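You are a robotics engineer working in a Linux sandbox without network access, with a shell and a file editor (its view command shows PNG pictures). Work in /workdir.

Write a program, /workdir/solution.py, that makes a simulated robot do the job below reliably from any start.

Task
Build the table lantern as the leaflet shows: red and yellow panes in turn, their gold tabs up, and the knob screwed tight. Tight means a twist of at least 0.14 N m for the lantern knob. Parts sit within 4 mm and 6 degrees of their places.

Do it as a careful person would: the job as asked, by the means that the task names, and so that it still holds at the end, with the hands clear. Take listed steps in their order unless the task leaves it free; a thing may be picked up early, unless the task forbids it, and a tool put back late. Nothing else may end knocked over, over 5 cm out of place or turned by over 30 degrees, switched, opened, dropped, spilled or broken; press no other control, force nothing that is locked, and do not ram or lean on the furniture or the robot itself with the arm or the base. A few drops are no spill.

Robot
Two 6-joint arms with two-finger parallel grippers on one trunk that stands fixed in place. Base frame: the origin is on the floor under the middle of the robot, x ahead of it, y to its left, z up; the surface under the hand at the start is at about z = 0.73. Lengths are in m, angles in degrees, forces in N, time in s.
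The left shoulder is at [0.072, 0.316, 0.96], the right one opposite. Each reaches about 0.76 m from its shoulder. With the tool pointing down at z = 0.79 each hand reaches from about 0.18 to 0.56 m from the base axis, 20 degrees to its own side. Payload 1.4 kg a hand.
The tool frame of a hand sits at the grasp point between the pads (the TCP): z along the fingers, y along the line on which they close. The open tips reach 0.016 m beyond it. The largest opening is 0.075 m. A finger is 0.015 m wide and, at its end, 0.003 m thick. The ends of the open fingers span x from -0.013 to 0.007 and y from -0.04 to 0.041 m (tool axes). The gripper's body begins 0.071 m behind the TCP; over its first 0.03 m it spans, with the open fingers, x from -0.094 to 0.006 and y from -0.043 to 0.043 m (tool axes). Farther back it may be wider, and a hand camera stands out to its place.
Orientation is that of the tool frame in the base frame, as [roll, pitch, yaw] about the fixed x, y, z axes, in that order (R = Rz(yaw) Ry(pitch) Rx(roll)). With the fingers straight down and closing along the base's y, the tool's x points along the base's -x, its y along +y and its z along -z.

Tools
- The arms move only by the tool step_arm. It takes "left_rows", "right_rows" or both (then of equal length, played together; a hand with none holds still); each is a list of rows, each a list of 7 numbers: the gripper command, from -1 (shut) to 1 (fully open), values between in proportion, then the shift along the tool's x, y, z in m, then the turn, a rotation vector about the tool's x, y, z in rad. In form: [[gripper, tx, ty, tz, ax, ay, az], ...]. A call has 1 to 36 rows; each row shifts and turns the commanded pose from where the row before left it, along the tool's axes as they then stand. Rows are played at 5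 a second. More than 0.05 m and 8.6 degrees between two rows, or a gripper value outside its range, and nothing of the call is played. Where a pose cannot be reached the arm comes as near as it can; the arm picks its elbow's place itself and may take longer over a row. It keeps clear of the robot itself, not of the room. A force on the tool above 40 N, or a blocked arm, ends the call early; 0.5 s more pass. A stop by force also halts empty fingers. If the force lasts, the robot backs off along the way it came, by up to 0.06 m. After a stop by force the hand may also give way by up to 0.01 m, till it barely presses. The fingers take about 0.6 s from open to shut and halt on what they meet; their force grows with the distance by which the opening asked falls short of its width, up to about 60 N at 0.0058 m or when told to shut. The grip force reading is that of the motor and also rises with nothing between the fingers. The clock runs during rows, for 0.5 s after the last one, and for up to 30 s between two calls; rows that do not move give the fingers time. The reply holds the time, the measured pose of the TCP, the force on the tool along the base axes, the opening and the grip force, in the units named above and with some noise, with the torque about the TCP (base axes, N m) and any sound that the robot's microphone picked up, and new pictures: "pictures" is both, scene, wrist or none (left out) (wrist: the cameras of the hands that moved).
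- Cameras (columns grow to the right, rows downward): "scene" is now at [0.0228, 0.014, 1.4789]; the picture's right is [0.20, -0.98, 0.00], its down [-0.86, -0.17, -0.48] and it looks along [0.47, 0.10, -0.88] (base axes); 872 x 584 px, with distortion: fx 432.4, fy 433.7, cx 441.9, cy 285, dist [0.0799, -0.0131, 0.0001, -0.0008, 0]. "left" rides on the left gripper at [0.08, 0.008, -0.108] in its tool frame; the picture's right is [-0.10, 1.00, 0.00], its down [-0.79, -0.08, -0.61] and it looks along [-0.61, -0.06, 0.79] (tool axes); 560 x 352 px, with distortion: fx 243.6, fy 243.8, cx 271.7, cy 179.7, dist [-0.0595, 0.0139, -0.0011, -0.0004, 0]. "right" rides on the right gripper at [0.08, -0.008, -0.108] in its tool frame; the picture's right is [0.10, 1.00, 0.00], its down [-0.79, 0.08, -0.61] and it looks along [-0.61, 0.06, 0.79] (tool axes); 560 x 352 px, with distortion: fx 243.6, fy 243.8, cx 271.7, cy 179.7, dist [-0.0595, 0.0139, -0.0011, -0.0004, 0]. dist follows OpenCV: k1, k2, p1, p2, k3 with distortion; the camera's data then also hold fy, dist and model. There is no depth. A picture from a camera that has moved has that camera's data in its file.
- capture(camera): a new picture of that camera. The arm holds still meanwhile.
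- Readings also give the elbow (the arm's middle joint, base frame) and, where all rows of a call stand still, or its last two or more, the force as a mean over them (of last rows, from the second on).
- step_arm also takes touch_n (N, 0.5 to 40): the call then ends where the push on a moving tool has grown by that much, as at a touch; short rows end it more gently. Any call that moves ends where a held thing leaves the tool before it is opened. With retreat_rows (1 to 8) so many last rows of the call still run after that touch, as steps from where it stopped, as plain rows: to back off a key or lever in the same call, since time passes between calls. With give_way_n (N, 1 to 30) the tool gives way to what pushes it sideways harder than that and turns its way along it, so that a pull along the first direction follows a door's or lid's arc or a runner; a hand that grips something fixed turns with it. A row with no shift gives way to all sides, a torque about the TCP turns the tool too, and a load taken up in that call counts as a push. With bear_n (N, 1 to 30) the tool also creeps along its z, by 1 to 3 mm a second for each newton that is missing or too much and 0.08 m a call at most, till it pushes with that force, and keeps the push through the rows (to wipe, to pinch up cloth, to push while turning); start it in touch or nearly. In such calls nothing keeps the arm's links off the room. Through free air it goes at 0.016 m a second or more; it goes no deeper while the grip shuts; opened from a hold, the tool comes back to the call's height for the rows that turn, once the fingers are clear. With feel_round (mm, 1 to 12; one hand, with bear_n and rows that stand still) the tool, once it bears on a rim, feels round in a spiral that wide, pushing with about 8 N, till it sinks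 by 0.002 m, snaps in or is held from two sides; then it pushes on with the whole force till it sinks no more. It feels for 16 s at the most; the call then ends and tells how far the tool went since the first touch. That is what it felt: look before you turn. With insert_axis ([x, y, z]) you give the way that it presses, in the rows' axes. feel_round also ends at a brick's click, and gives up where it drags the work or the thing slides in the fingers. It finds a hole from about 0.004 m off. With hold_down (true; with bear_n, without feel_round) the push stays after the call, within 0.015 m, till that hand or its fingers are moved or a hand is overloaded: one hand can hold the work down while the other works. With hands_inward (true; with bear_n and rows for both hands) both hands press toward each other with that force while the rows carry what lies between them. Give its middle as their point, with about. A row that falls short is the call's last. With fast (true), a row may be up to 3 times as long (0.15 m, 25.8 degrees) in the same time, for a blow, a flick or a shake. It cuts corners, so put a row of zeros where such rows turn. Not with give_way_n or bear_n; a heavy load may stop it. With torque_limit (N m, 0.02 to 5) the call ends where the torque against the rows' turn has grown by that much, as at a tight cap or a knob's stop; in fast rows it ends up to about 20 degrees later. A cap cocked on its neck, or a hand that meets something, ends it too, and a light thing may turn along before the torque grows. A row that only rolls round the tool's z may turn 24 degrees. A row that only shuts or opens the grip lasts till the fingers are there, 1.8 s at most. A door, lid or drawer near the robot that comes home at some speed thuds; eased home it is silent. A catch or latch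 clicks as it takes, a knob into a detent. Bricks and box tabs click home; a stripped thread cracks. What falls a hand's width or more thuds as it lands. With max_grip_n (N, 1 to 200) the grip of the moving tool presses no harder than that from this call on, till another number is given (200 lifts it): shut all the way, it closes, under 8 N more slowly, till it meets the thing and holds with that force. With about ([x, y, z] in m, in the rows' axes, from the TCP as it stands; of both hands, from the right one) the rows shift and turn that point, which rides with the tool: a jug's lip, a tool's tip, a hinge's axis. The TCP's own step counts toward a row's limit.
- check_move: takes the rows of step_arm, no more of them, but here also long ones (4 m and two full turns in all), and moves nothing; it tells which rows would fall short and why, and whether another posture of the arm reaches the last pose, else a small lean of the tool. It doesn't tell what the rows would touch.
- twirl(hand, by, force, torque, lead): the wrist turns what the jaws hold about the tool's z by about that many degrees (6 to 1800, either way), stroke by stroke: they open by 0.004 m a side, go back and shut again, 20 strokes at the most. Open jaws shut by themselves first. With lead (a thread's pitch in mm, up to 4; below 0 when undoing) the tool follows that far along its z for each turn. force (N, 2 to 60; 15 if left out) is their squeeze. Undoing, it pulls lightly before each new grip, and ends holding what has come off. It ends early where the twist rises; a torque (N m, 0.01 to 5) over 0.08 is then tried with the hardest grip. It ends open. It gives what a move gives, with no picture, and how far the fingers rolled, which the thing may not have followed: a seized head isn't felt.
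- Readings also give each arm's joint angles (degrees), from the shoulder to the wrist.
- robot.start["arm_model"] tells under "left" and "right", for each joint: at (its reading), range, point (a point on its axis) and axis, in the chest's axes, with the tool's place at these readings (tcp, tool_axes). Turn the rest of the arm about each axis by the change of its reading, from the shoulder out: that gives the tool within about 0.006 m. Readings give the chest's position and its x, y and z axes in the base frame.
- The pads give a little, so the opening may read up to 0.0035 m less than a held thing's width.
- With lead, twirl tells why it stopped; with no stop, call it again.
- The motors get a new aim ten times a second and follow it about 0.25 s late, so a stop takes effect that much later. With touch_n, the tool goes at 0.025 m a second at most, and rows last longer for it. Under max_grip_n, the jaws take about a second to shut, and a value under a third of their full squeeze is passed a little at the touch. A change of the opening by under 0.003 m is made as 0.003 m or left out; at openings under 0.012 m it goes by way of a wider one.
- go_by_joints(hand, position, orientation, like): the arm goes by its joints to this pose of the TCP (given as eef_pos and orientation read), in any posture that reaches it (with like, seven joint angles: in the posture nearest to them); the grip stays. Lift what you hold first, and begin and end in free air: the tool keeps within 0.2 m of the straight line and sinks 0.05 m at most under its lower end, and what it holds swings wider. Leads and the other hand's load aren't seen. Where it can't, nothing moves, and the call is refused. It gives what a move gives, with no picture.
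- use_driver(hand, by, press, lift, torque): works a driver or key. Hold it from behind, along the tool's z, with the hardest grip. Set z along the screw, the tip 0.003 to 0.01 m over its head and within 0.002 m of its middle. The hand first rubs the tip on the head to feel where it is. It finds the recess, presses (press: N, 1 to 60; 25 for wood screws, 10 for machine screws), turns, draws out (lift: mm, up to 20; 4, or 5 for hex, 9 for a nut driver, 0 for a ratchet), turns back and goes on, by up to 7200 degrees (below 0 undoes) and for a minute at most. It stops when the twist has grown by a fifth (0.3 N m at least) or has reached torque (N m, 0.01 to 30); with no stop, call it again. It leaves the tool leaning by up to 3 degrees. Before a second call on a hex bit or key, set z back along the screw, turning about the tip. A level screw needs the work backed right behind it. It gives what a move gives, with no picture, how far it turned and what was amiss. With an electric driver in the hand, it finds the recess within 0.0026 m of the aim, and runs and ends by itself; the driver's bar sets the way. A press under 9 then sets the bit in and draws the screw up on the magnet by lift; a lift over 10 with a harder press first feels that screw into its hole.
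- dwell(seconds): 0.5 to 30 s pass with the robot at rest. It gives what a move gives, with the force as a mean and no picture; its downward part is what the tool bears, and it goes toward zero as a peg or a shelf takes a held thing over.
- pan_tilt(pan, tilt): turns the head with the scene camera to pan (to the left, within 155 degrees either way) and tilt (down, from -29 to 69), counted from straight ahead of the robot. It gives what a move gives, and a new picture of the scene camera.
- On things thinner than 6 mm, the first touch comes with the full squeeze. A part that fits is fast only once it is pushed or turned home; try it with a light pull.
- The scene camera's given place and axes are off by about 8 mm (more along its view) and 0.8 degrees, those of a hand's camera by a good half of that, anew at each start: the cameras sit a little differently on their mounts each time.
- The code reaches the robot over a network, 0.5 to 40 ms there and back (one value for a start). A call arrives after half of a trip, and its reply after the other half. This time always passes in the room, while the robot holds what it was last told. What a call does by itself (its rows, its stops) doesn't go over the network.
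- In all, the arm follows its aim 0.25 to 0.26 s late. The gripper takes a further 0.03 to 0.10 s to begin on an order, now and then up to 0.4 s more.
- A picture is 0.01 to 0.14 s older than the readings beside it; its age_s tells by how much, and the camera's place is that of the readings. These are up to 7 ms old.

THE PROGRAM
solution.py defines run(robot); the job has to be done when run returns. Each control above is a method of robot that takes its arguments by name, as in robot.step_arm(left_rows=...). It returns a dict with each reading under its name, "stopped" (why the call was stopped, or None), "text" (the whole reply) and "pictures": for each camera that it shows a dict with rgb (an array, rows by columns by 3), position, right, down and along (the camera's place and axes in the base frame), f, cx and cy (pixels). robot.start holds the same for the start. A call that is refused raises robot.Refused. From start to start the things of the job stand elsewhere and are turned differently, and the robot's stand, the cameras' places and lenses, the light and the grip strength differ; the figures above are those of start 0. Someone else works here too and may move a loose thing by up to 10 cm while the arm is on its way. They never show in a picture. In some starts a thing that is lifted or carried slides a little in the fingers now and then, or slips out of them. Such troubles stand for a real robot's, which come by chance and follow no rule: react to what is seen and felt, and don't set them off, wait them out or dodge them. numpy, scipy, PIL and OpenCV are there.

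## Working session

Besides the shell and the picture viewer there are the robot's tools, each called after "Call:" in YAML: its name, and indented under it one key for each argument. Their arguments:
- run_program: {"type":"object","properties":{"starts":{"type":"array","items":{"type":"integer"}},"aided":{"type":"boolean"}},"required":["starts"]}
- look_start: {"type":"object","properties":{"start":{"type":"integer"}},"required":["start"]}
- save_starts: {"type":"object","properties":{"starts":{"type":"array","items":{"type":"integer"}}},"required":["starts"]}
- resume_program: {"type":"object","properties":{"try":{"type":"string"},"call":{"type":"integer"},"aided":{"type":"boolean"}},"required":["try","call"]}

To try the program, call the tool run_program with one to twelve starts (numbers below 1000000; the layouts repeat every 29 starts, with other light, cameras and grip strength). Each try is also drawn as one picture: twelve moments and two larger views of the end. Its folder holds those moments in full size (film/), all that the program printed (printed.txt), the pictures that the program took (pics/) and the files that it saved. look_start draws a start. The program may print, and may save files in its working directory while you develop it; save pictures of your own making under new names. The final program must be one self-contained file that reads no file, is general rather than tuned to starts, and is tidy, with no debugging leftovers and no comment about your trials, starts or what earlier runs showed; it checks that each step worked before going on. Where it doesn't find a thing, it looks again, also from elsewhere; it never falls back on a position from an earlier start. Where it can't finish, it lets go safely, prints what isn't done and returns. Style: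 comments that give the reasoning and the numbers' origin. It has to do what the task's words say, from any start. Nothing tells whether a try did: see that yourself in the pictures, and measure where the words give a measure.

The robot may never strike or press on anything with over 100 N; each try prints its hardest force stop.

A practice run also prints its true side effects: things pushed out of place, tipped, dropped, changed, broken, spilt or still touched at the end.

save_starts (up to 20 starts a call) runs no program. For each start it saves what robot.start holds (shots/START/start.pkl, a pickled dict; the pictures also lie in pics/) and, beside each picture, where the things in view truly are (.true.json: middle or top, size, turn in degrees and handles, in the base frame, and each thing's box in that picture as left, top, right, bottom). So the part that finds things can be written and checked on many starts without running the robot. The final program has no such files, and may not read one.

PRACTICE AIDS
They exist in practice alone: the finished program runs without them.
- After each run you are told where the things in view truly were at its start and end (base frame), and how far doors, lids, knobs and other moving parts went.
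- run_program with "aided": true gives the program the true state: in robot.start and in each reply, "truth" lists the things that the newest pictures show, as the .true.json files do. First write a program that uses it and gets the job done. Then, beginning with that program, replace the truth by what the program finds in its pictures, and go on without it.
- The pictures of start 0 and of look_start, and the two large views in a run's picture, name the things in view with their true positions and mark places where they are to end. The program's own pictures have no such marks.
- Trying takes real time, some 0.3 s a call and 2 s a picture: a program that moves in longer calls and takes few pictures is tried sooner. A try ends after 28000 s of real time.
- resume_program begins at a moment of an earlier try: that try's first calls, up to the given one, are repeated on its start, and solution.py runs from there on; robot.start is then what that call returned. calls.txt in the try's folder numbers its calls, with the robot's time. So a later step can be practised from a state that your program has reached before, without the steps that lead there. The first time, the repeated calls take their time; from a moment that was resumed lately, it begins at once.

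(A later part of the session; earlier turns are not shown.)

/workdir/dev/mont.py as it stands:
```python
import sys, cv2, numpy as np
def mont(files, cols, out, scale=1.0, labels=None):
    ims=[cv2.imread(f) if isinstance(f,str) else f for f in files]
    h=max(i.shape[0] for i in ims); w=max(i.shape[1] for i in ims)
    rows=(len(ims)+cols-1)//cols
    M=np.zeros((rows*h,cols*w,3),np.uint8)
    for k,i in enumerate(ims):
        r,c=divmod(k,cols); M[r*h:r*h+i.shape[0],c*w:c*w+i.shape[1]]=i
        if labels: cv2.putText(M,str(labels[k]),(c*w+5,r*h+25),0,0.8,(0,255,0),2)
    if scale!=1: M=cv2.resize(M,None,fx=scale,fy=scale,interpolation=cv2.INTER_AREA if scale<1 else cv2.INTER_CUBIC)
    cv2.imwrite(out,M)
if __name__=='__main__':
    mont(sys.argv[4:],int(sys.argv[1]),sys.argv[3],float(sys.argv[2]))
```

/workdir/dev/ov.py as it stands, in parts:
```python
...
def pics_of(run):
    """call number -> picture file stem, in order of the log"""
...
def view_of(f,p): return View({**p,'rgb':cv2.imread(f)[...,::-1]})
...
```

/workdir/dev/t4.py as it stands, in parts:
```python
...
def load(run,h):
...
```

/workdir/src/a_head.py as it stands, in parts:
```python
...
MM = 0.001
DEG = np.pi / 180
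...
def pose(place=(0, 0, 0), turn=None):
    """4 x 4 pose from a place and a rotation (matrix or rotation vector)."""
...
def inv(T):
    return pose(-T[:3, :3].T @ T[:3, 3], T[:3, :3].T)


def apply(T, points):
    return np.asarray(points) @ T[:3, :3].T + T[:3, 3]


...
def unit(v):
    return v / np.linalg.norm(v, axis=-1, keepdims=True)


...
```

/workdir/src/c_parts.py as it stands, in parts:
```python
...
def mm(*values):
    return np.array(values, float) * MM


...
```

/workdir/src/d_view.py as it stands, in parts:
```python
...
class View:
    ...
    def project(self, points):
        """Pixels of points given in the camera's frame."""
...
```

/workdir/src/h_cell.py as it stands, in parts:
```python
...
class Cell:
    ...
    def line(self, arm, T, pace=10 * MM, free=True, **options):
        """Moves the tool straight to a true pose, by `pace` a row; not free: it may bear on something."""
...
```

```bash
cd /workdir && d=runs/010_start27; awk '/^\[126\]/{f=1} /^\[192\]/{f=0} f' $d/dev.txt | cut -c1-170 | grep -v "scene foot"; python3 - <<'EOF'
import pickle
log=pickle.load(open('/workdir/runs/010_start27/log.pkl','rb'))
for n,kw,r in log[1:]:
    if r['_n'] in (130,131) and 'truth' in r:
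        print(n,r['_n'],[t for t in r['truth'] if 'post' in t['name']][:3])
EOF
```

```text
[126] gap 14.7 grip 35.8 F [ 0.1 -0.8 -3.5] tq [0.01, -0.07, 0.06] cmd-q [-0.07 -0.23 -1.48  0.89 -0.02  0.08] w -0.1
[128]    see left foot True share 0.74 len 917 step [-2.  -1.1 -0.7 -0.1  0.1 -0.6] sd [2.  1.6 0.8 0.2 0.2 1. ]
[128]    see left post True share 0.69 len 248 step [-3.3  1.2 -1.6  0.1 -1.2  0.4] sd [1.2 1.3 1.2 1.2 1.2 1.2]
[130]    see left foot True share 0.78 len 1043 step [ 0.5 -0.   0.5  0.  -0.1 -0.1] sd [0.8 0.7 0.5 0.1 0.1 0.2]
[130]    see left post True share 0.66 len 246 step [-0.1 -0.   0.  -0.  -0.  -0. ] sd [0.7 0.4 0.7 0.2 0.8 5.1]
[136] post down miss 0.7 left [ 5.3 -9.4  8.5 -2.6 -1.4 -0.2] gap 14.7 grip 36.4 F [-1.2  2.1  8.7] tq [0.25, 0.17, 0.1] cmd-q [0.35 1.89 0.67 1.06 0.16 0.59] w -0.0
[139]    see left foot True share 0.72 len 917 step [-0.1 -0.2 -0.  -0.   0.  -0. ] sd [1.1 0.9 0.7 0.1 0.2 0.2]
[139]    see left post False share 0.18 len 246 step [0.1 0.2 0.2 0.  0.1 0.1] sd [0.5 0.3 0.5 0.2 0.6 5.1]
[141]    see left foot True share 0.75 len 1033 step [-0.6 -0.2 -0.3 -0.   0.1 -0. ] sd [0.7 0.6 0.5 0.1 0.1 0.2]
[141]    see left post False share 0.15 len 246 step [0.1 0.2 0.1 0.1 0.1 0.1] sd [0.5 0.3 0.5 0.2 0.6 5.1]
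[143] post down miss 0.4 left [ 4.3 -6.7  5.2 -1.7 -1.  -0.1] gap 14.7 grip 37.5 F [-1.1  0.2  5.6] tq [0.16, 0.14, 0.1] cmd-q [ 0.14  1.47  0.62  0.47 -0.12  0.59] w 0.2
[146]    see left foot True share 0.70 len 962 step [ 0.2  0.1  0.1  0.  -0.   0. ] sd [1.  0.9 0.6 0.1 0.1 0.2]
[146]    see left post False share 0.16 len 246 step [-0.   0.   0.   0.1  0.  -0. ] sd [0.5 0.3 0.5 0.2 0.6 5.1]
[148]    see left foot True share 0.76 len 1064 step [-0.3 -0.4 -0.4 -0.1  0.   0. ] sd [0.7 0.6 0.5 0.1 0.1 0.1]
[148]    see left post False share 0.19 len 246 step [0.  0.  0.  0.1 0.  0. ] sd [0.5 0.3 0.5 0.2 0.6 5.1]
[151] post down miss 0.5 left [ 2.8 -4.2  3.3 -1.1 -0.7  0.1] gap 14.7 grip 35.9 F [-1.2  2.6  5.9] tq [0.28, 0.18, -0.04] cmd-q [ 0.23  1.36  0.46 -0.01 -0.34 -0.05] w 0
[155]    see left foot True share 0.76 len 613 step [ 0.1  0.2  0.1  0.  -0.   0. ] sd [1.1 1.  0.7 0.1 0.2 0.2]
[155]    see left post False share 0.29 len 214 step [-0.1  0.   0.2  0.1 -0.2  0. ] sd [0.6 0.5 0.6 0.5 0.5 0.1]
[158]    see left stand True share 0.67 len 229 step [-0.5 -0.7  0.1  0.   0.  -0.5] sd [1.3 1.2 0.7 0.2 0.2 0.2]
[158]    see left post True share 0.70 len 220 step [-0.2  0.  -0.5  0.2 -0.  -0. ] sd [0.7 0.6 0.7 0.4 0.4 0.6]
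[160]    see left stand True share 0.72 len 316 step [0.2 1.1 0.3 0.1 0.1 0. ] sd [1.  0.9 0.5 0.2 0.2 0.6]
[160]    see left post True share 0.71 len 227 step [-0.3  0.1 -0.1 -0.1 -0.1 -0. ] sd [0.6 0.4 0.5 0.2 0.3 0.4]
[164] gap 14.7 grip 36.6 F [ 0.8 -0.4 -3.3] tq [0.0, -0.07, -0.02] cmd-q [ 0.14 -0.96 -1.26  1.    0.13  0.11] w 0.2
[166]    see left foot True share 0.80 len 2207 step [-0.5 -0.2 -0.4 -0.   0.1 -0. ] sd [1.1 1.3 0.9 0.2 0.2 0.2]
[166]    see left post True share 0.56 len 251 step [-0.7  0.1  0.2 -0.2 -0.1 -0. ] sd [1.2 1.3 1.2 1.2 1.2 1.2]
[168]    see left foot True share 0.78 len 2339 step [-0.5  1.2 -0.1  0.1  0.1  0.1] sd [0.6 0.7 0.5 0.1 0.1 0.1]
[168]    see left post True share 0.49 len 256 step [-0.2  0.  -0.   0.1  0.1  0. ] sd [0.7 0.4 0.7 0.2 0.7 1.2]
[169]    see scene post True share 0.67 len 40 step [ 0.   2.4 -1.1 -0.6  0.1  0. ] sd [0.7 0.4 0.7 0.2 0.6 1.2]
[174] post down miss 0.8 left [ 7.6 -7.9  9.7 -2.3 -2.  -0.3] gap 14.7 grip 36.6 F [-2.7 -0.3  9.5] tq [0.19, 0.25, 0.05] cmd-q [ 0.48  1.97  0.87  0.37 -0.53  0.92] w 0.
[177]    see left foot True share 0.78 len 2263 step [ 0.2 -0.5  0.2 -0.1 -0.  -0. ] sd [0.9 1.  0.7 0.2 0.1 0.2]
[177]    see left post True share 0.55 len 251 step [ 0.2  1.4  2.   2.3 -0.7  3.6] sd [1.3 2.  3.7 4.5 1.7 5.1]
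[179]    see left foot True share 0.77 len 2386 step [ 0.7 -0.8 -0.  -0.  -0.1 -0.2] sd [0.7 0.8 0.6 0.1 0.1 0.1]
[179]    see left post True share 0.47 len 246 step [ 0.1  0.  -0.4 -0.  -0.5 -1. ] sd [1.  0.4 0.7 0.3 1.  3.8]
[180]    see scene post False share 0.36 len 41 step [-0.   0.  -0.  -0.  -0.  -0.1] sd [0.9 0.5 0.7 0.2 0.9 3.7]
[182] post down miss 0.3 left [ 7.4 -9.6  9.1 -2.9 -1.8 -0. ] gap 14.7 grip 35.9 F [-1.4  0.8  7.8] tq [0.05, 0.19, 0.03] cmd-q [ 0.26  1.9   0.82  0.98 -1.38  0.8 ] w 0.
[185]    see left foot True share 0.78 len 2224 step [-0.3  0.7  0.2  0.1  0.   0. ] sd [0.9 1.  0.7 0.2 0.1 0.2]
[185]    see left post True share 0.58 len 251 step [ 0.5  2.1  0.4  0.7 -1.6 -0.6] sd [0.9 0.3 0.6 0.2 0.9 3.7]
[187]    see left foot True share 0.76 len 2373 step [-0.3  0.3 -0.2  0.   0.   0.1] sd [0.7 0.8 0.6 0.1 0.1 0.1]
[187]    see left post True share 0.60 len 250 step [ 8.5 -1.8 -0.8 -1.1 -5.3  0.3] sd [1.5 0.4 0.8 0.3 1.3 6.2]
[188]    see scene post False share 0.32 len 44 step [-0.2  0.   0.   0.   0.1  0. ] sd [1.4 0.6 0.6 0.3 1.1 7.8]
[191] post down miss 0.6 left [ 0.5  0.6 -3.1  0.1 -0.5  0.1] gap 14.7 grip 36.5 F [ 2.6 -2.1 -0.3] tq [0.02, 0.04, 0.08] cmd-q [ 0.56 -0.17 -0.4   0.2   1.11  0.63] w 0.
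[195]    see left foot True share 0.71 len 1595 step [ 0.4 -0.4  0.2 -0.1 -0.1  0. ] sd [1.  1.2 0.8 0.2 0.1 0.2]
[195]    see left post False share 0.14 len 214 step [-0.   0.1  0.1 -0.1 -0.1  0. ] sd [0.5 0.5 0.6 0.5 0.5 0.1]
[198]    see left foot True share 0.84 len 145 step [-0.7  1.4 -0.5  0.1  0.1  0.1] sd [1.1 1.5 1.  0.2 0.2 0.2]
[198]    see left stand True share 0.72 len 62 step [ 0.5 -0.5 -0.1 -0.  -0.   0.1] sd [1.2 1.1 0.5 0.1 0.1 0.4]
[198]    see left post True share 0.51 len 220 step [-0.1  0.2 -0.2 -0.  -0.   0. ] sd [0.6 0.6 0.6 0.3 0.4 0.4]
[200]    see left foot True share 0.84 len 106 step [-0.3  0.5 -0.3  0.   0.1  0. ] sd [0.8 1.  0.7 0.1 0.1 0.2]
[200]    see left stand True share 0.73 len 239 step [ 0.3 -0.2 -0.  -0.  -0.   0.1] sd [0.7 0.7 0.4 0.1 0.1 0.4]
[200]    see left post True share 0.60 len 227 step [-0.1  0.1  0.  -0.  -0.   0. ] sd [0.6 0.4 0.5 0.2 0.3 0.3]
[204] gap 14.7 grip 36.9 F [ 0.1 -1.  -3.2] tq [0.01, -0.07, 0.06] cmd-q [ 0.1  -0.31 -1.58  0.83  0.11  0.3 ] w 0.3
[206]    see left foot True share 0.76 len 1067 step [-0.4 -0.  -0.2 -0.   0.   0.1] sd [1.2 1.2 0.9 0.2 0.2 0.2]
[206]    see left post True share 0.58 len 247 step [ 0.  -0.3  0.3 -0.5 -0.2 -0. ] sd [1.2 1.2 1.2 1.2 1.2 1.2]
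[208]    see left foot True share 0.79 len 1329 step [-0.  0. -0. -0. -0.  0.] sd [0.7 0.6 0.5 0.1 0.1 0.1]
[208]    see left post True share 0.62 len 249 step [ 0.   0.1 -0.   0.  -0.1  0. ] sd [0.7 0.4 0.6 0.3 0.6 1.2]
[214] post down miss 0.7 left [ 0.7 -0.3 -0.8  0.2  0.   0.1] gap 14.7 grip 36.6 F [0.6 0.3 6. ] tq [0.29, 0.08, 0.0] cmd-q [ 0.43  0.84  0.43 -0.87  0.4  -0.17] w 0.2
[218]    see left foot True share 0.73 len 948 step [ 0.6 -0.2  0.2 -0.  -0.1 -0. ] sd [1.1 1.  0.8 0.1 0.2 0.2]
[218]    see left post True share 0.49 len 220 step [ 0.1  0.1 -0.1  0.2  0.   0. ] sd [0.5 0.5 0.6 0.5 0.5 0.1]
[220]    see scene post False share 0.29 len 80 step [-0.   0.  -0.  -0.1 -0.1  0. ] sd [0.4 0.4 0.6 0.5 0.5 0.1]
[220]    see scene post True share 0.46 len 78 step [ 0. -0.  0.  0. -0. -0.] sd [0.4 0.4 0.6 0.3 0.4 0.1]
[220]    see scene post True share 0.55 len 80 step [-0. -0.  0.  0. -0.  0.] sd [0.4 0.4 0.5 0.4 0.2 0.1]
[220]    see scene post False share 0.26 len 92 step [ 0.   0.  -0.  -0.1 -0.  -0. ] sd [0.4 0.4 0.6 0.5 0.5 0.1]
[220]    see scene post True share 0.80 len 80 step [ 0.   0.   0.  -0.1  0.   0. ] sd [0.4 0.4 0.5 0.3 0.3 0.1]
[220]    see scene post True share 0.79 len 83 step [ 0.   0.   0.  -0.   0.1 -0. ] sd [0.4 0.4 0.5 0.2 0.3 0.1]
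[220] CHECKPOINT posts
[220] merit 17.74784307472744 [ 270.  -172.3  747.5] yaw -70.7 tilt 150.0 [281.2  32.3 901.9] yaw -72.1 tilt 150.0
[222]    see right crown True share 0.86 len 1334 step [-7.   4.6  6.5  1.5  1.6 -0.6] sd [14.2 18.5  8.2  2.7  2.3  2.1]
[222]    see right foot True share 0.65 len 1721 step [-0.2  0.3 -1.   0.2 -0.3 -0.1] sd [0.5 0.9 1.  0.3 0.3 0.3]
[225]    see right foot True share 0.59 len 1563 step [-0.9 -0.8  0.5  0.2  0.   0.1] sd [1.2 1.5 1.3 0.2 0.2 0.2]
[225]    see right crown True share 0.89 len 1734 step [ 0.4 -0.2  0.4 -0.   0.   0.1] sd [0.6 0.6 0.5 0.1 0.1 0.2]
[227]    see right foot True share 0.54 len 1275 step [ 0.7  0.1 -0.6 -0.  -0.1 -0.1] sd [0.8 1.  0.9 0.2 0.1 0.2]
[227]    see right crown True share 0.86 len 1783 step [ 0.5 -0.1  0.  -0.   0.1  0. ] sd [0.5 0.5 0.4 0.1 0.1 0.1]
[231] gap 21.0 grip 52.2 F [ 0.5 -1.3 -3.2] tq [-0.01, -0.04, 0.05] cmd-q [-0.19 -0.63 -0.74  0.17 -0.36 -0.48] w 0.6
[232]    see right foot True share 0.58 len 1070 step [-0.8  0.1  0.9  0.1  0.1  0.1] sd [0.9 1.2 1.1 0.2 0.2 0.2]
[232]    see right crown True share 0.79 len 1648 step [-0.4  0.  -0.  -0.1  0.2  0.1] sd [1.3 1.2 1.3 1.2 1.2 1.2]
[233]    see scene crown True share 0.84 len 921 step [-0.1  0.2  0.1  0.  -0.  -0. ] sd [0.5 0.5 0.5 0.2 0.2 0.2]
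[233] crown [ 337.9 -144.4  780.3] yaw -70.9 tilt 0.4
[235]    see right foot False share 0.45 len 310 step [-1.4  0.4 -0.1  0.1  0.1 -0. ] sd [3.1 3.2 2.  0.3 0.4 0.2]
[235]    see right crown True share 0.74 len 1640 step [-0.  -0.1 -0.  -0.   0.   0. ] sd [0.3 0.3 0.3 0.1 0.1 0.1]
[237]    see right foot True share 0.73 len 298 step [-1.2  1.3  0.7  0.2  0.2 -0. ] sd [3.  3.1 2.  0.3 0.4 0.2]
[237]    see right crown True share 0.76 len 1641 step [ 0.  -0.1 -0.  -0.   0.   0. ] sd [0.2 0.2 0.2 0.1 0.1 0.1]
[238]    see scene crown True share 0.86 len 452 step [ 0.1  0.1  0.1 -0.   0.  -0. ] sd [0.8 0.6 1.  0.2 0.2 0.2]
[241] crown down miss 0.6 left [ 6.3  8.6  4.9  2.  -1.6  0.3] gap 21.0 grip 52.2 F [-0.2  0.3  1.9] tq [0.05, -0.11, -0.05] cmd-q [-0.11  0.73  1.25  0.39 -0.63 -0.06] w
[242]    see right foot True share 0.77 len 334 step [-0.3 -1.2 -0.3 -0.1  0.  -0. ] sd [0.9 0.9 1.  0.2 0.2 0.2]
[242]    see right crown True share 0.76 len 1623 step [ 0. -0.  0.  0.  0. -0.] sd [0.2 0.2 0.2 0.1 0.1 0.1]
[243]    see scene crown True share 0.88 len 496 step [ 0.   0.3  0.4 -0.   0.  -0. ] sd [0.4 0.5 0.8 0.2 0.2 0.2]
[243] crown [-7.2 10.4  8.6] yaw 0.4 tilt 2.6
[243] CHECKPOINT crown_held
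[247]    see right foot False share 0.49 len 649 step [-0.9  0.7  0.4  0.1  0.1  0. ] sd [1.2 1.2 0.9 0.2 0.2 0.2]
[247]    see right crown True share 0.88 len 1637 step [-0.8  1.3  6.3  4.7  2.9  0.1] sd [1.7 1.8 3.1 2.  2.  1. ]
[248]    see scene crown True share 0.89 len 688 step [ 0.  -0.2  0.1  0.   0.  -0. ] sd [0.8 0.8 1.  0.3 0.2 0.2]
[248] crown [-0.4  0.6  5.6] yaw 0.1 tilt 5.4
[250]    see scene crown True share 0.87 len 1658 step [ 0.  -0.1  0.2  0.1  0.  -0. ] sd [0.3 0.4 0.8 0.2 0.2 0.2]
[250] crown [ -0.4   0.7 160.3] yaw 0.1 tilt 5.4
[250] CHECKPOINT crown
[250] END real 384 s, cpu 39 s
capture 130 [{'name': 'lantern post', 'centre': [0.434, 0.041, 0.827], 'size': [0.016, 0.016, 0.141], 'yaw': 61.0, 'tilt': 0, 'foot_top_z': [0.757, 0.898]}, {'name': 'lantern post', 'centre': [0.408, 0.122, 0.827], 'size': [0.016, 0.016, 0.141], 'yaw': -132.0, 'tilt': 0, 'foot_top_z': [0.757, 0.898]}, {'name': 'lantern post', 'centre': [0.41, 0.4, 0.82], 'size': [0.016, 0.016, 0.141], 'yaw': -163.0, 'tilt': 0, 'foot_top_z': [0.75, 0.891]}]
capture 131 [{'name': 'lantern post', 'centre': [0.434, 0.041, 0.827], 'size': [0.016, 0.016, 0.141], 'yaw': 61.0, 'tilt': 0, 'foot_top_z': [0.757, 0.898]}, {'name': 'lantern post', 'centre': [0.408, 0.122, 0.827], 'size': [0.016, 0.016, 0.141], 'yaw': -132.0, 'tilt': 0, 'foot_top_z': [0.757, 0.898]}, {'name': 'lantern post', 'centre': [0.41, 0.4, 0.82], 'size': [0.016, 0.016, 0.141], 'yaw': -163.0, 'tilt': 0, 'foot_top_z': [0.75, 0.891]}]
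```

```bash
cd /workdir && cat > dev/cmp.py <<'EOF'
# compare estimated poses with the truth in an aided run: python3 dev/cmp.py RUN name from to
import sys; sys.path.insert(0,'/workdir/dev')
from lib import *
run=glob.glob('/workdir/runs/'+sys.argv[1]+'*')[0]; name=sys.argv[2]; a,b=int(sys.argv[3]),int(sys.argv[4])
log={r.get('_n'):r for n,kw,r in pickle.load(open(run+'/log.pkl','rb'))[1:]}
H=dict(post=70.5,pane=76.5,crown=6,foot=20,candle=47,roof=49.5,knob=19)[name]
np.set_printoptions(precision=1)
for o in pickle.load(open(run+'/obs.pkl','rb')):
    if o['name']==name and a<=o['n']<=b:
        W=o['camT']@o['T']; m=apply(W,mm(0,0,H)); ts=[t for t in log[o['n']].get('truth',[]) if name in t['name']]
        if not ts: continue
        t=min(ts,key=lambda t:np.linalg.norm(t['centre']-m))
        print(o['n'],o['cam'],o['ok'],'%.2f'%o['share'],'est',m/MM,'lean',W[:2,2]/DEG,'| est-truth',(m-t['centre'])/MM,'tilt',t['tilt'],'z',t['foot_top_z'],'yaw',t['yaw'])
EOF
python3 dev/cmp.py 010 post 56 220; S=2 python3 dev/ov.py 010 128 130 139 168
```

```text
56 left True 0.52 est [305.2 367.8 820.5] lean [-0.1 -0. ] | est-truth [0.2 0.8 0.5] tilt 0 z [0.75, 0.891] yaw -163.0
58 left True 0.58 est [305.3 367.7 820.5] lean [-0.   0.1] | est-truth [0.3 0.7 0.5] tilt 0 z [0.75, 0.891] yaw -163.0
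66 left True 0.72 est [434.9  36.2 861.3] lean [ 2.2 -1.4] | est-truth [ 2.9 -4.8 -3.7] tilt 1 z [0.794, 0.936] yaw 63.0
68 left True 0.66 est [433.   40.5 844.1] lean [ 0.3 -0.5] | est-truth [ 3.  -4.5 -2.9] tilt 2 z [0.776, 0.918] yaw 60.0
74 left True 0.61 est [433.1  40.8 827.4] lean [ 0.1 -0.1] | est-truth [-0.9 -0.2  0.4] tilt 0 z [0.757, 0.898] yaw 61.0
77 left True 0.61 est [321.  315.6 820.5] lean [-0.1 -0.1] | est-truth [0.  0.6 0.5] tilt 0 z [0.75, 0.891] yaw -163.0
79 left True 0.67 est [321.2 315.4 820.6] lean [-0. -0.] | est-truth [0.2 0.4 0.6] tilt 0 z [0.75, 0.891] yaw -163.0
85 left True 0.68 est [378.4 -23.6 865.6] lean [-0.6  0.1] | est-truth [-1.6  0.4  0.6] tilt 0 z [0.795, 0.936] yaw 123.0
87 left True 0.67 est [377.1 -21.7 845.2] lean [-0.3 -0.2] | est-truth [-0.9  0.3  0.2] tilt 1 z [0.774, 0.916] yaw 123.0
95 left True 0.64 est [376.1 -22.3 827.5] lean [ 0.1 -0.1] | est-truth [-0.9 -0.3  0.5] tilt 0 z [0.757, 0.898] yaw 123.0
98 left True 0.73 est [357.5 383.3 820.5] lean [ 0.  -0.1] | est-truth [-0.5  0.3  0.5] tilt 0 z [0.75, 0.891] yaw -163.0
100 left True 0.83 est [357.6 383.1 820.7] lean [ 0.2 -0.1] | est-truth [-0.4  0.1  0.7] tilt 0 z [0.75, 0.891] yaw -163.0
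107 left True 0.82 est [408.  118.2 863.4] lean [ 0.6 -0.7] | est-truth [ 2.  -1.8 -1.6] tilt 0 z [0.794, 0.936] yaw -132.0
109 left True 0.79 est [408.6 120.8 845.3] lean [ 0.6 -0.4] | est-truth [ 2.6 -2.2 -1.7] tilt 0 z [0.777, 0.918] yaw -132.0
117 left True 0.76 est [406.8 121.9 827.4] lean [-0.  -0.1] | est-truth [-1.2 -0.1  0.4] tilt 0 z [0.757, 0.898] yaw -132.0
120 left True 0.58 est [373.6 332.4 820.5] lean [-0.   0.2] | est-truth [-0.4  0.4  0.5] tilt 0 z [0.75, 0.891] yaw -163.0
122 left True 0.69 est [373.8 332.3 820.6] lean [0.1 0.1] | est-truth [-0.2  0.3  0.6] tilt 0 z [0.75, 0.891] yaw -163.0
128 left True 0.69 est [293.9  -6.4 862.5] lean [ 0.7 -1. ] | est-truth [ 0.9 -3.4 -1.5] tilt 0 z [0.794, 0.935] yaw 123.0
130 left True 0.66 est [290.6  -1.5 843.1] lean [ 0.2 -0.4] | est-truth [ 0.6 -3.5 -1.9] tilt 1 z [0.774, 0.915] yaw 122.0
139 left False 0.18 est [292.1  -3.3 866.3] lean [-0.2  0. ] | est-truth [ 4.1 -9.3 -1.7] tilt 7 z [0.797, 0.939] yaw 122.0
141 left False 0.15 est [290.5  -3.  844.3] lean [ 0.2 -0. ] | est-truth [ 3.5 -9.  -2.7] tilt 8 z [0.776, 0.918] yaw 122.0
146 left False 0.16 est [290.1  -1.1 862.9] lean [ 0.1 -0.3] | est-truth [  6.1 -13.1  -3.1] tilt 13 z [0.796, 0.937] yaw 122.0
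148 left False 0.19 est [289.8  -1.9 842.4] lean [ 0.4 -0.3] | est-truth [  6.8 -12.9  -3.6] tilt 13 z [0.776, 0.917] yaw 122.0
155 left False 0.29 est [291.   -2.8 827.7] lean [ 0.2 -0.2] | est-truth [-86.   19.2   0.7] tilt 0 z [0.757, 0.898] yaw 123.0
158 left True 0.70 est [411.1 400.3 820.4] lean [ 0.1 -0. ] | est-truth [1.1 0.3 0.4] tilt 0 z [0.75, 0.891] yaw -163.0
160 left True 0.71 est [411.2 399.7 820.5] lean [ 0.2 -0. ] | est-truth [ 1.2 -0.3  0.5] tilt 0 z [0.75, 0.891] yaw -163.0
166 left True 0.56 est [324.7 137.1 866.7] lean [ 0.1 -0.1] | est-truth [-0.3 -0.9 -0.3] tilt 1 z [0.796, 0.938] yaw 124.0
168 left True 0.49 est [324.1 138.3 845.8] lean [0.4 0. ] | est-truth [ 0.1  0.3 -0.2] tilt 1 z [0.776, 0.917] yaw 124.0
169 scene True 0.67 est [321.3 136.7 844.8] lean [-0.2 -0.2] | est-truth [-2.7 -1.3 -1.2] tilt 1 z [0.775, 0.917] yaw 124.0
177 left True 0.55 est [324.7 141.8 868.3] lean [2.2 0.6] | est-truth [ 1.7 -6.2  0.3] tilt 7 z [0.797, 0.939] yaw 124.0
179 left True 0.47 est [325.4 140.3 844.9] lean [ 0.4 -0.7] | est-truth [ 2.4 -7.7 -0.1] tilt 7 z [0.774, 0.916] yaw 121.0
180 scene False 0.36 est [325.4 140.2 844.9] lean [ 0.4 -0.7] | est-truth [ 2.4 -7.8 -0.1] tilt 7 z [0.774, 0.916] yaw 121.0
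185 left True 0.58 est [323.3 137.  867.5] lean [ 1.2 -0.8] | est-truth [  5.3 -15.   -1.5] tilt 15 z [0.798, 0.939] yaw 127.0
187 left True 0.60 est [323.  141.3 843.5] lean [ 2.3 -5.1] | est-truth [  5.  -13.7  -2.5] tilt 14 z [0.775, 0.916] yaw 127.0
188 scene False 0.32 est [323.  141.2 843.5] lean [ 2.2 -5.1] | est-truth [  5.  -13.8  -2.5] tilt 14 z [0.775, 0.916] yaw 127.0
195 left False 0.14 est [323.8 139.3 827.7] lean [ 0.  -0.2] | est-truth [-89.2  16.3  -0.3] tilt 5 z [0.757, 0.899] yaw -130.0
198 left True 0.51 est [426.1 348.1 820.5] lean [-0.1 -0. ] | est-truth [0.1 0.1 0.5] tilt 0 z [0.75, 0.891] yaw -163.0
200 left True 0.60 est [426.2 348.1 820.6] lean [ 0. -0.] | est-truth [0.2 0.1 0.6] tilt 0 z [0.75, 0.891] yaw -163.0
206 left True 0.58 est [268.7  77.2 864.1] lean [-0.7 -0.6] | est-truth [-0.3  0.2  0.1] tilt 0 z [0.794, 0.935] yaw 123.0
208 left True 0.62 est [267.3  77.2 842.9] lean [ 0.  -0.6] | est-truth [-0.7  0.2 -0.1] tilt 0 z [0.772, 0.914] yaw 123.0
218 left True 0.49 est [266.9  76.8 827.5] lean [0.2 0.1] | est-truth [-1.1  0.8  0.5] tilt 0 z [0.757, 0.898] yaw 123.0
220 scene False 0.29 est [323.8 139.5 827.5] lean [-0.  -0.1] | est-truth [55.8 63.5  0.5] tilt 0 z [0.757, 0.898] yaw 123.0
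220 scene True 0.46 est [267.   76.8 827.5] lean [0.2 0.1] | est-truth [-1.   0.8  0.5] tilt 0 z [0.757, 0.898] yaw 123.0
220 scene True 0.55 est [406.9 121.7 827.4] lean [-0.  -0.1] | est-truth [-6.1 -1.3 -0.6] tilt 4 z [0.757, 0.899] yaw -130.0
220 scene False 0.26 est [290.7  -2.5 827.5] lean [-0.  -0.1] | est-truth [ 22.7 -78.5   0.5] tilt 0 z [0.757, 0.898] yaw 123.0
220 scene True 0.80 est [433.1  40.9 827.4] lean [ 0.1 -0. ] | est-truth [-0.9 -0.1  0.4] tilt 0 z [0.757, 0.898] yaw 61.0
220 scene True 0.79 est [376.  -22.4 827.4] lean [ 0.  -0.1] | est-truth [-1.  -0.4  0.4] tilt 0 z [0.757, 0.898] yaw 123.0
```

View /workdir/view/ov.png

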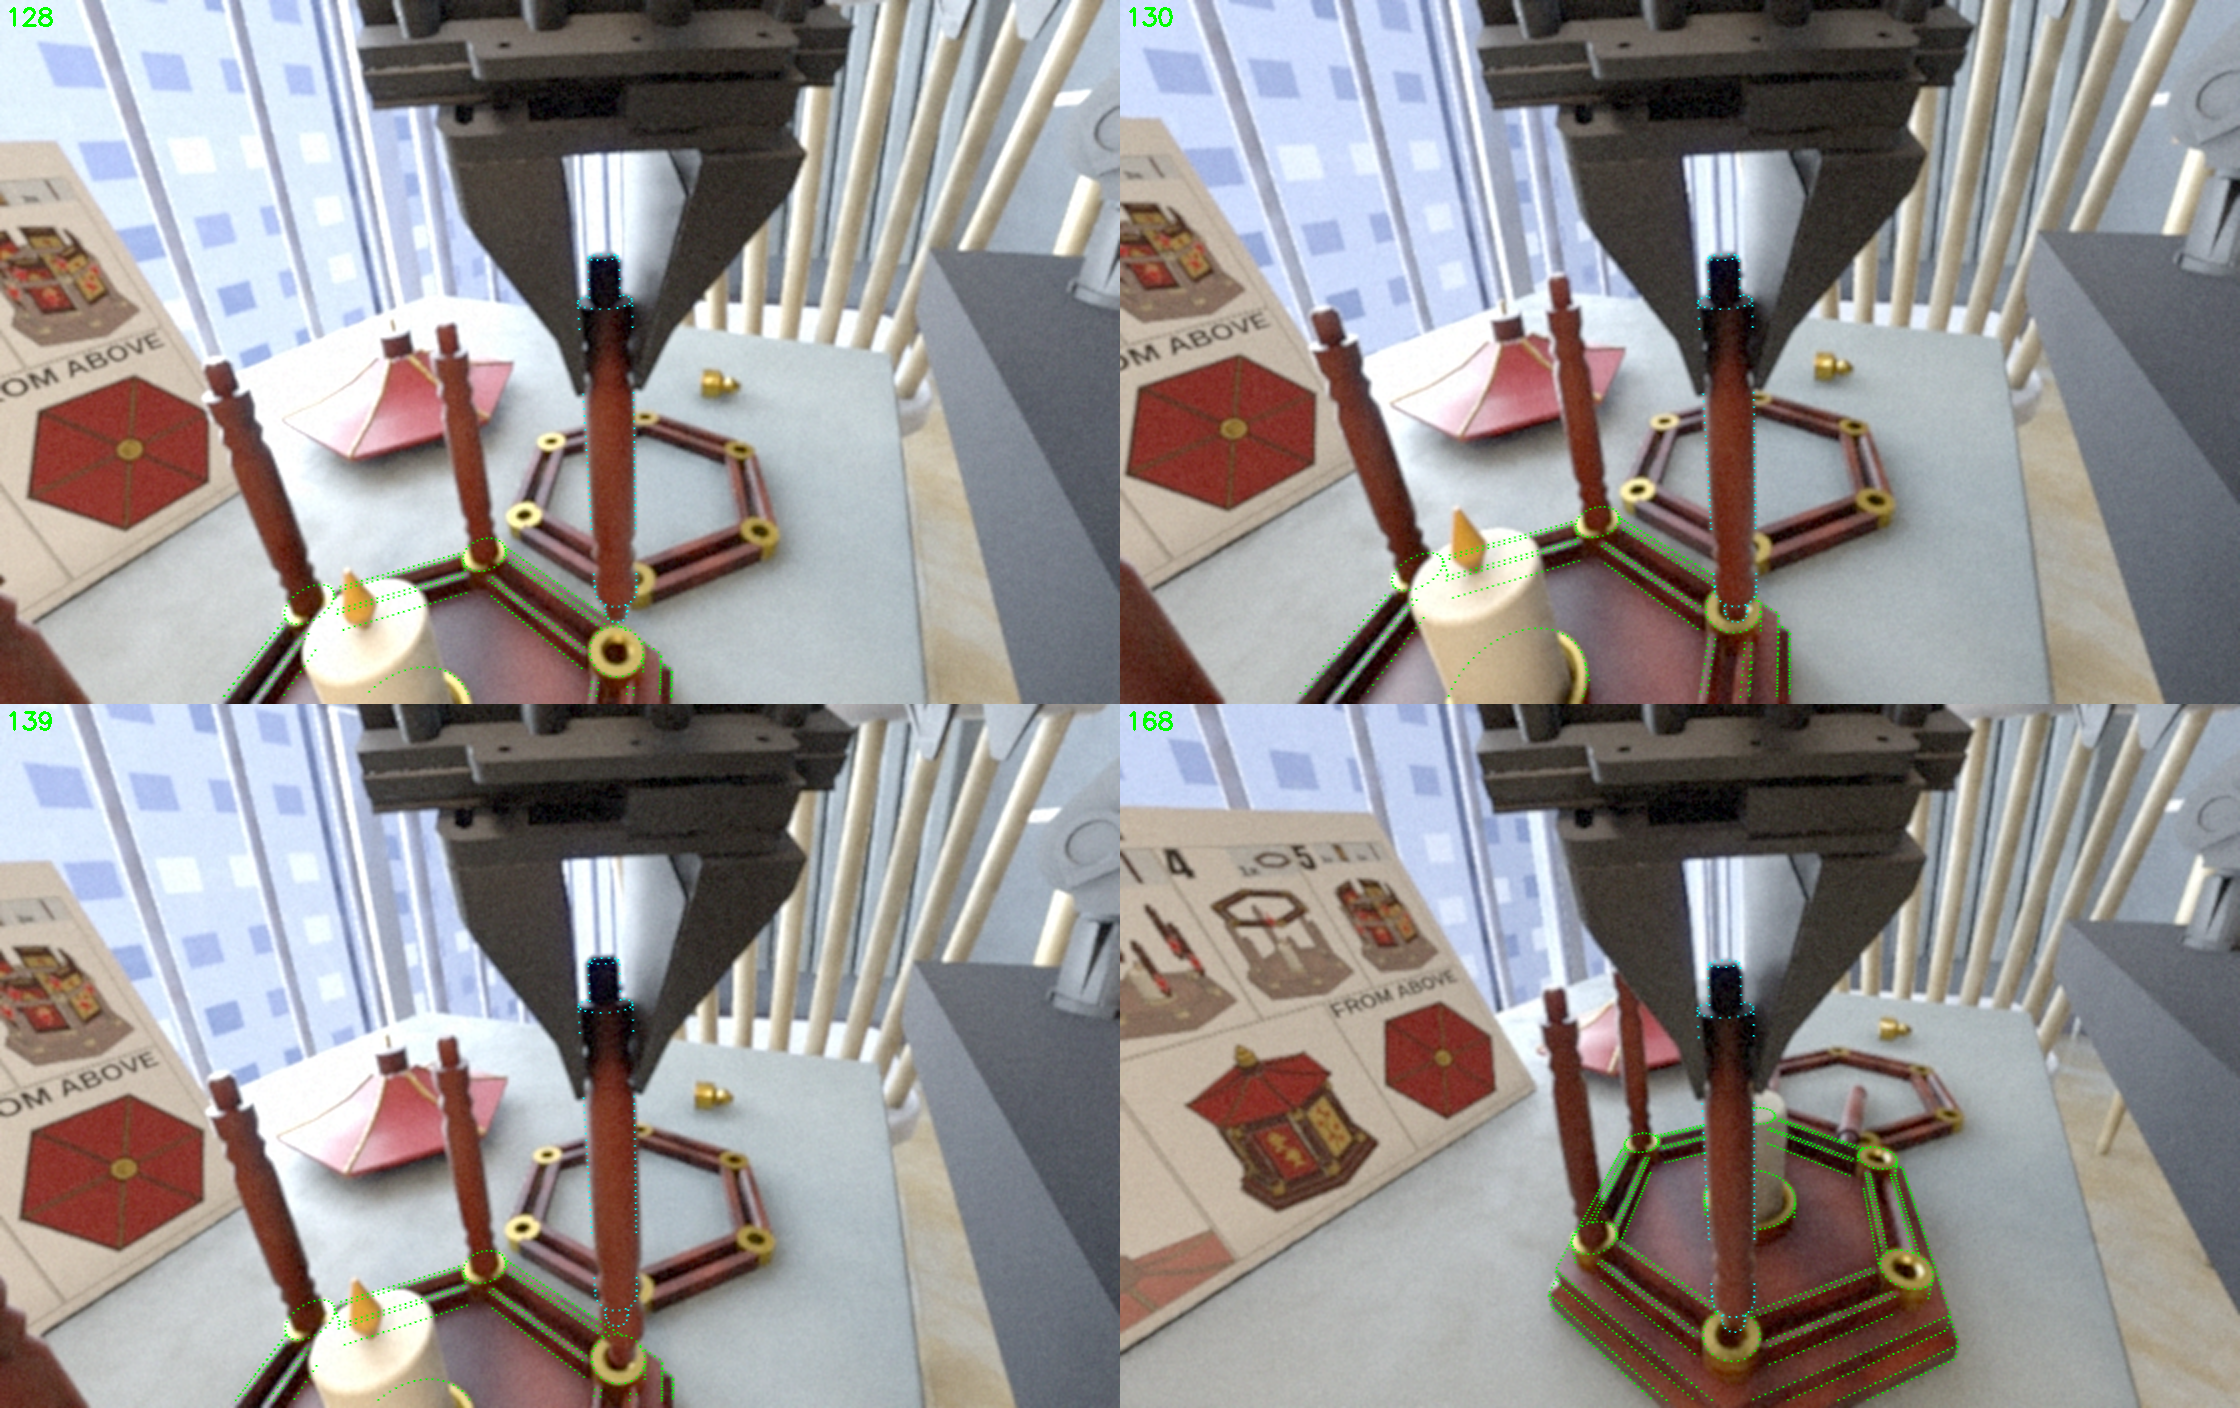

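```bash
cd /workdir && cat > dev/p1.py <<'EOF'
import sys; sys.path.insert(0,'/workdir/dev')
from ov import *
run=glob.glob('/workdir/runs/010*')[0]; P=pics_of(run); obs=pickle.load(open(run+'/obs.pkl','rb'))
log={r.get('_n'):r for n,kw,r in pickle.load(open(run+'/log.pkl','rb'))[1:]}
strips=[]; zs=np.arange(-8,150,0.25); ys=np.arange(-14,14.01,0.25)
for o in obs:
    if o['name']=='post' and o['cam']=='left' and o['ok'] and o['n'] in (66,68,74,85,87,95,107,109,117,128,130,206,208,100,122,160,200):
        W=o['camT']@o['T']; m=apply(W,mm(0,0,70.5)); t=min([t for t in log[o['n']]['truth'] if 'post' in t['name']],key=lambda t:np.linalg.norm(t['centre']-m))
        W=pose(np.array(t['centre'])-[0.0007,0,0.0705]); T=inv(o['camT'])@W; v=view_of(*P[o['n']])
        e=inv(T)[:3,3]; side=unit(np.cross(Z,e))
        pts=zs[:,None,None]*MM*Z+ys[None,:,None]*MM*side
        px=v.project(apply(T,pts)); im=cv2.remap((255*v.rgb**0.6).astype('uint8')[...,::-1].copy(),px.astype('float32'),None,cv2.INTER_CUBIC)[::-1].copy()
        for z in range(0,150,10): cv2.line(im,(0,int((149.75-z)*4)),(8,int((149.75-z)*4)),(0,255,0))
        strips.append(im)
mont(strips,len(strips),'/workdir/view/a.png',1.0)
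EOF
python3 dev/p1.py
```

```text
(no output)
```

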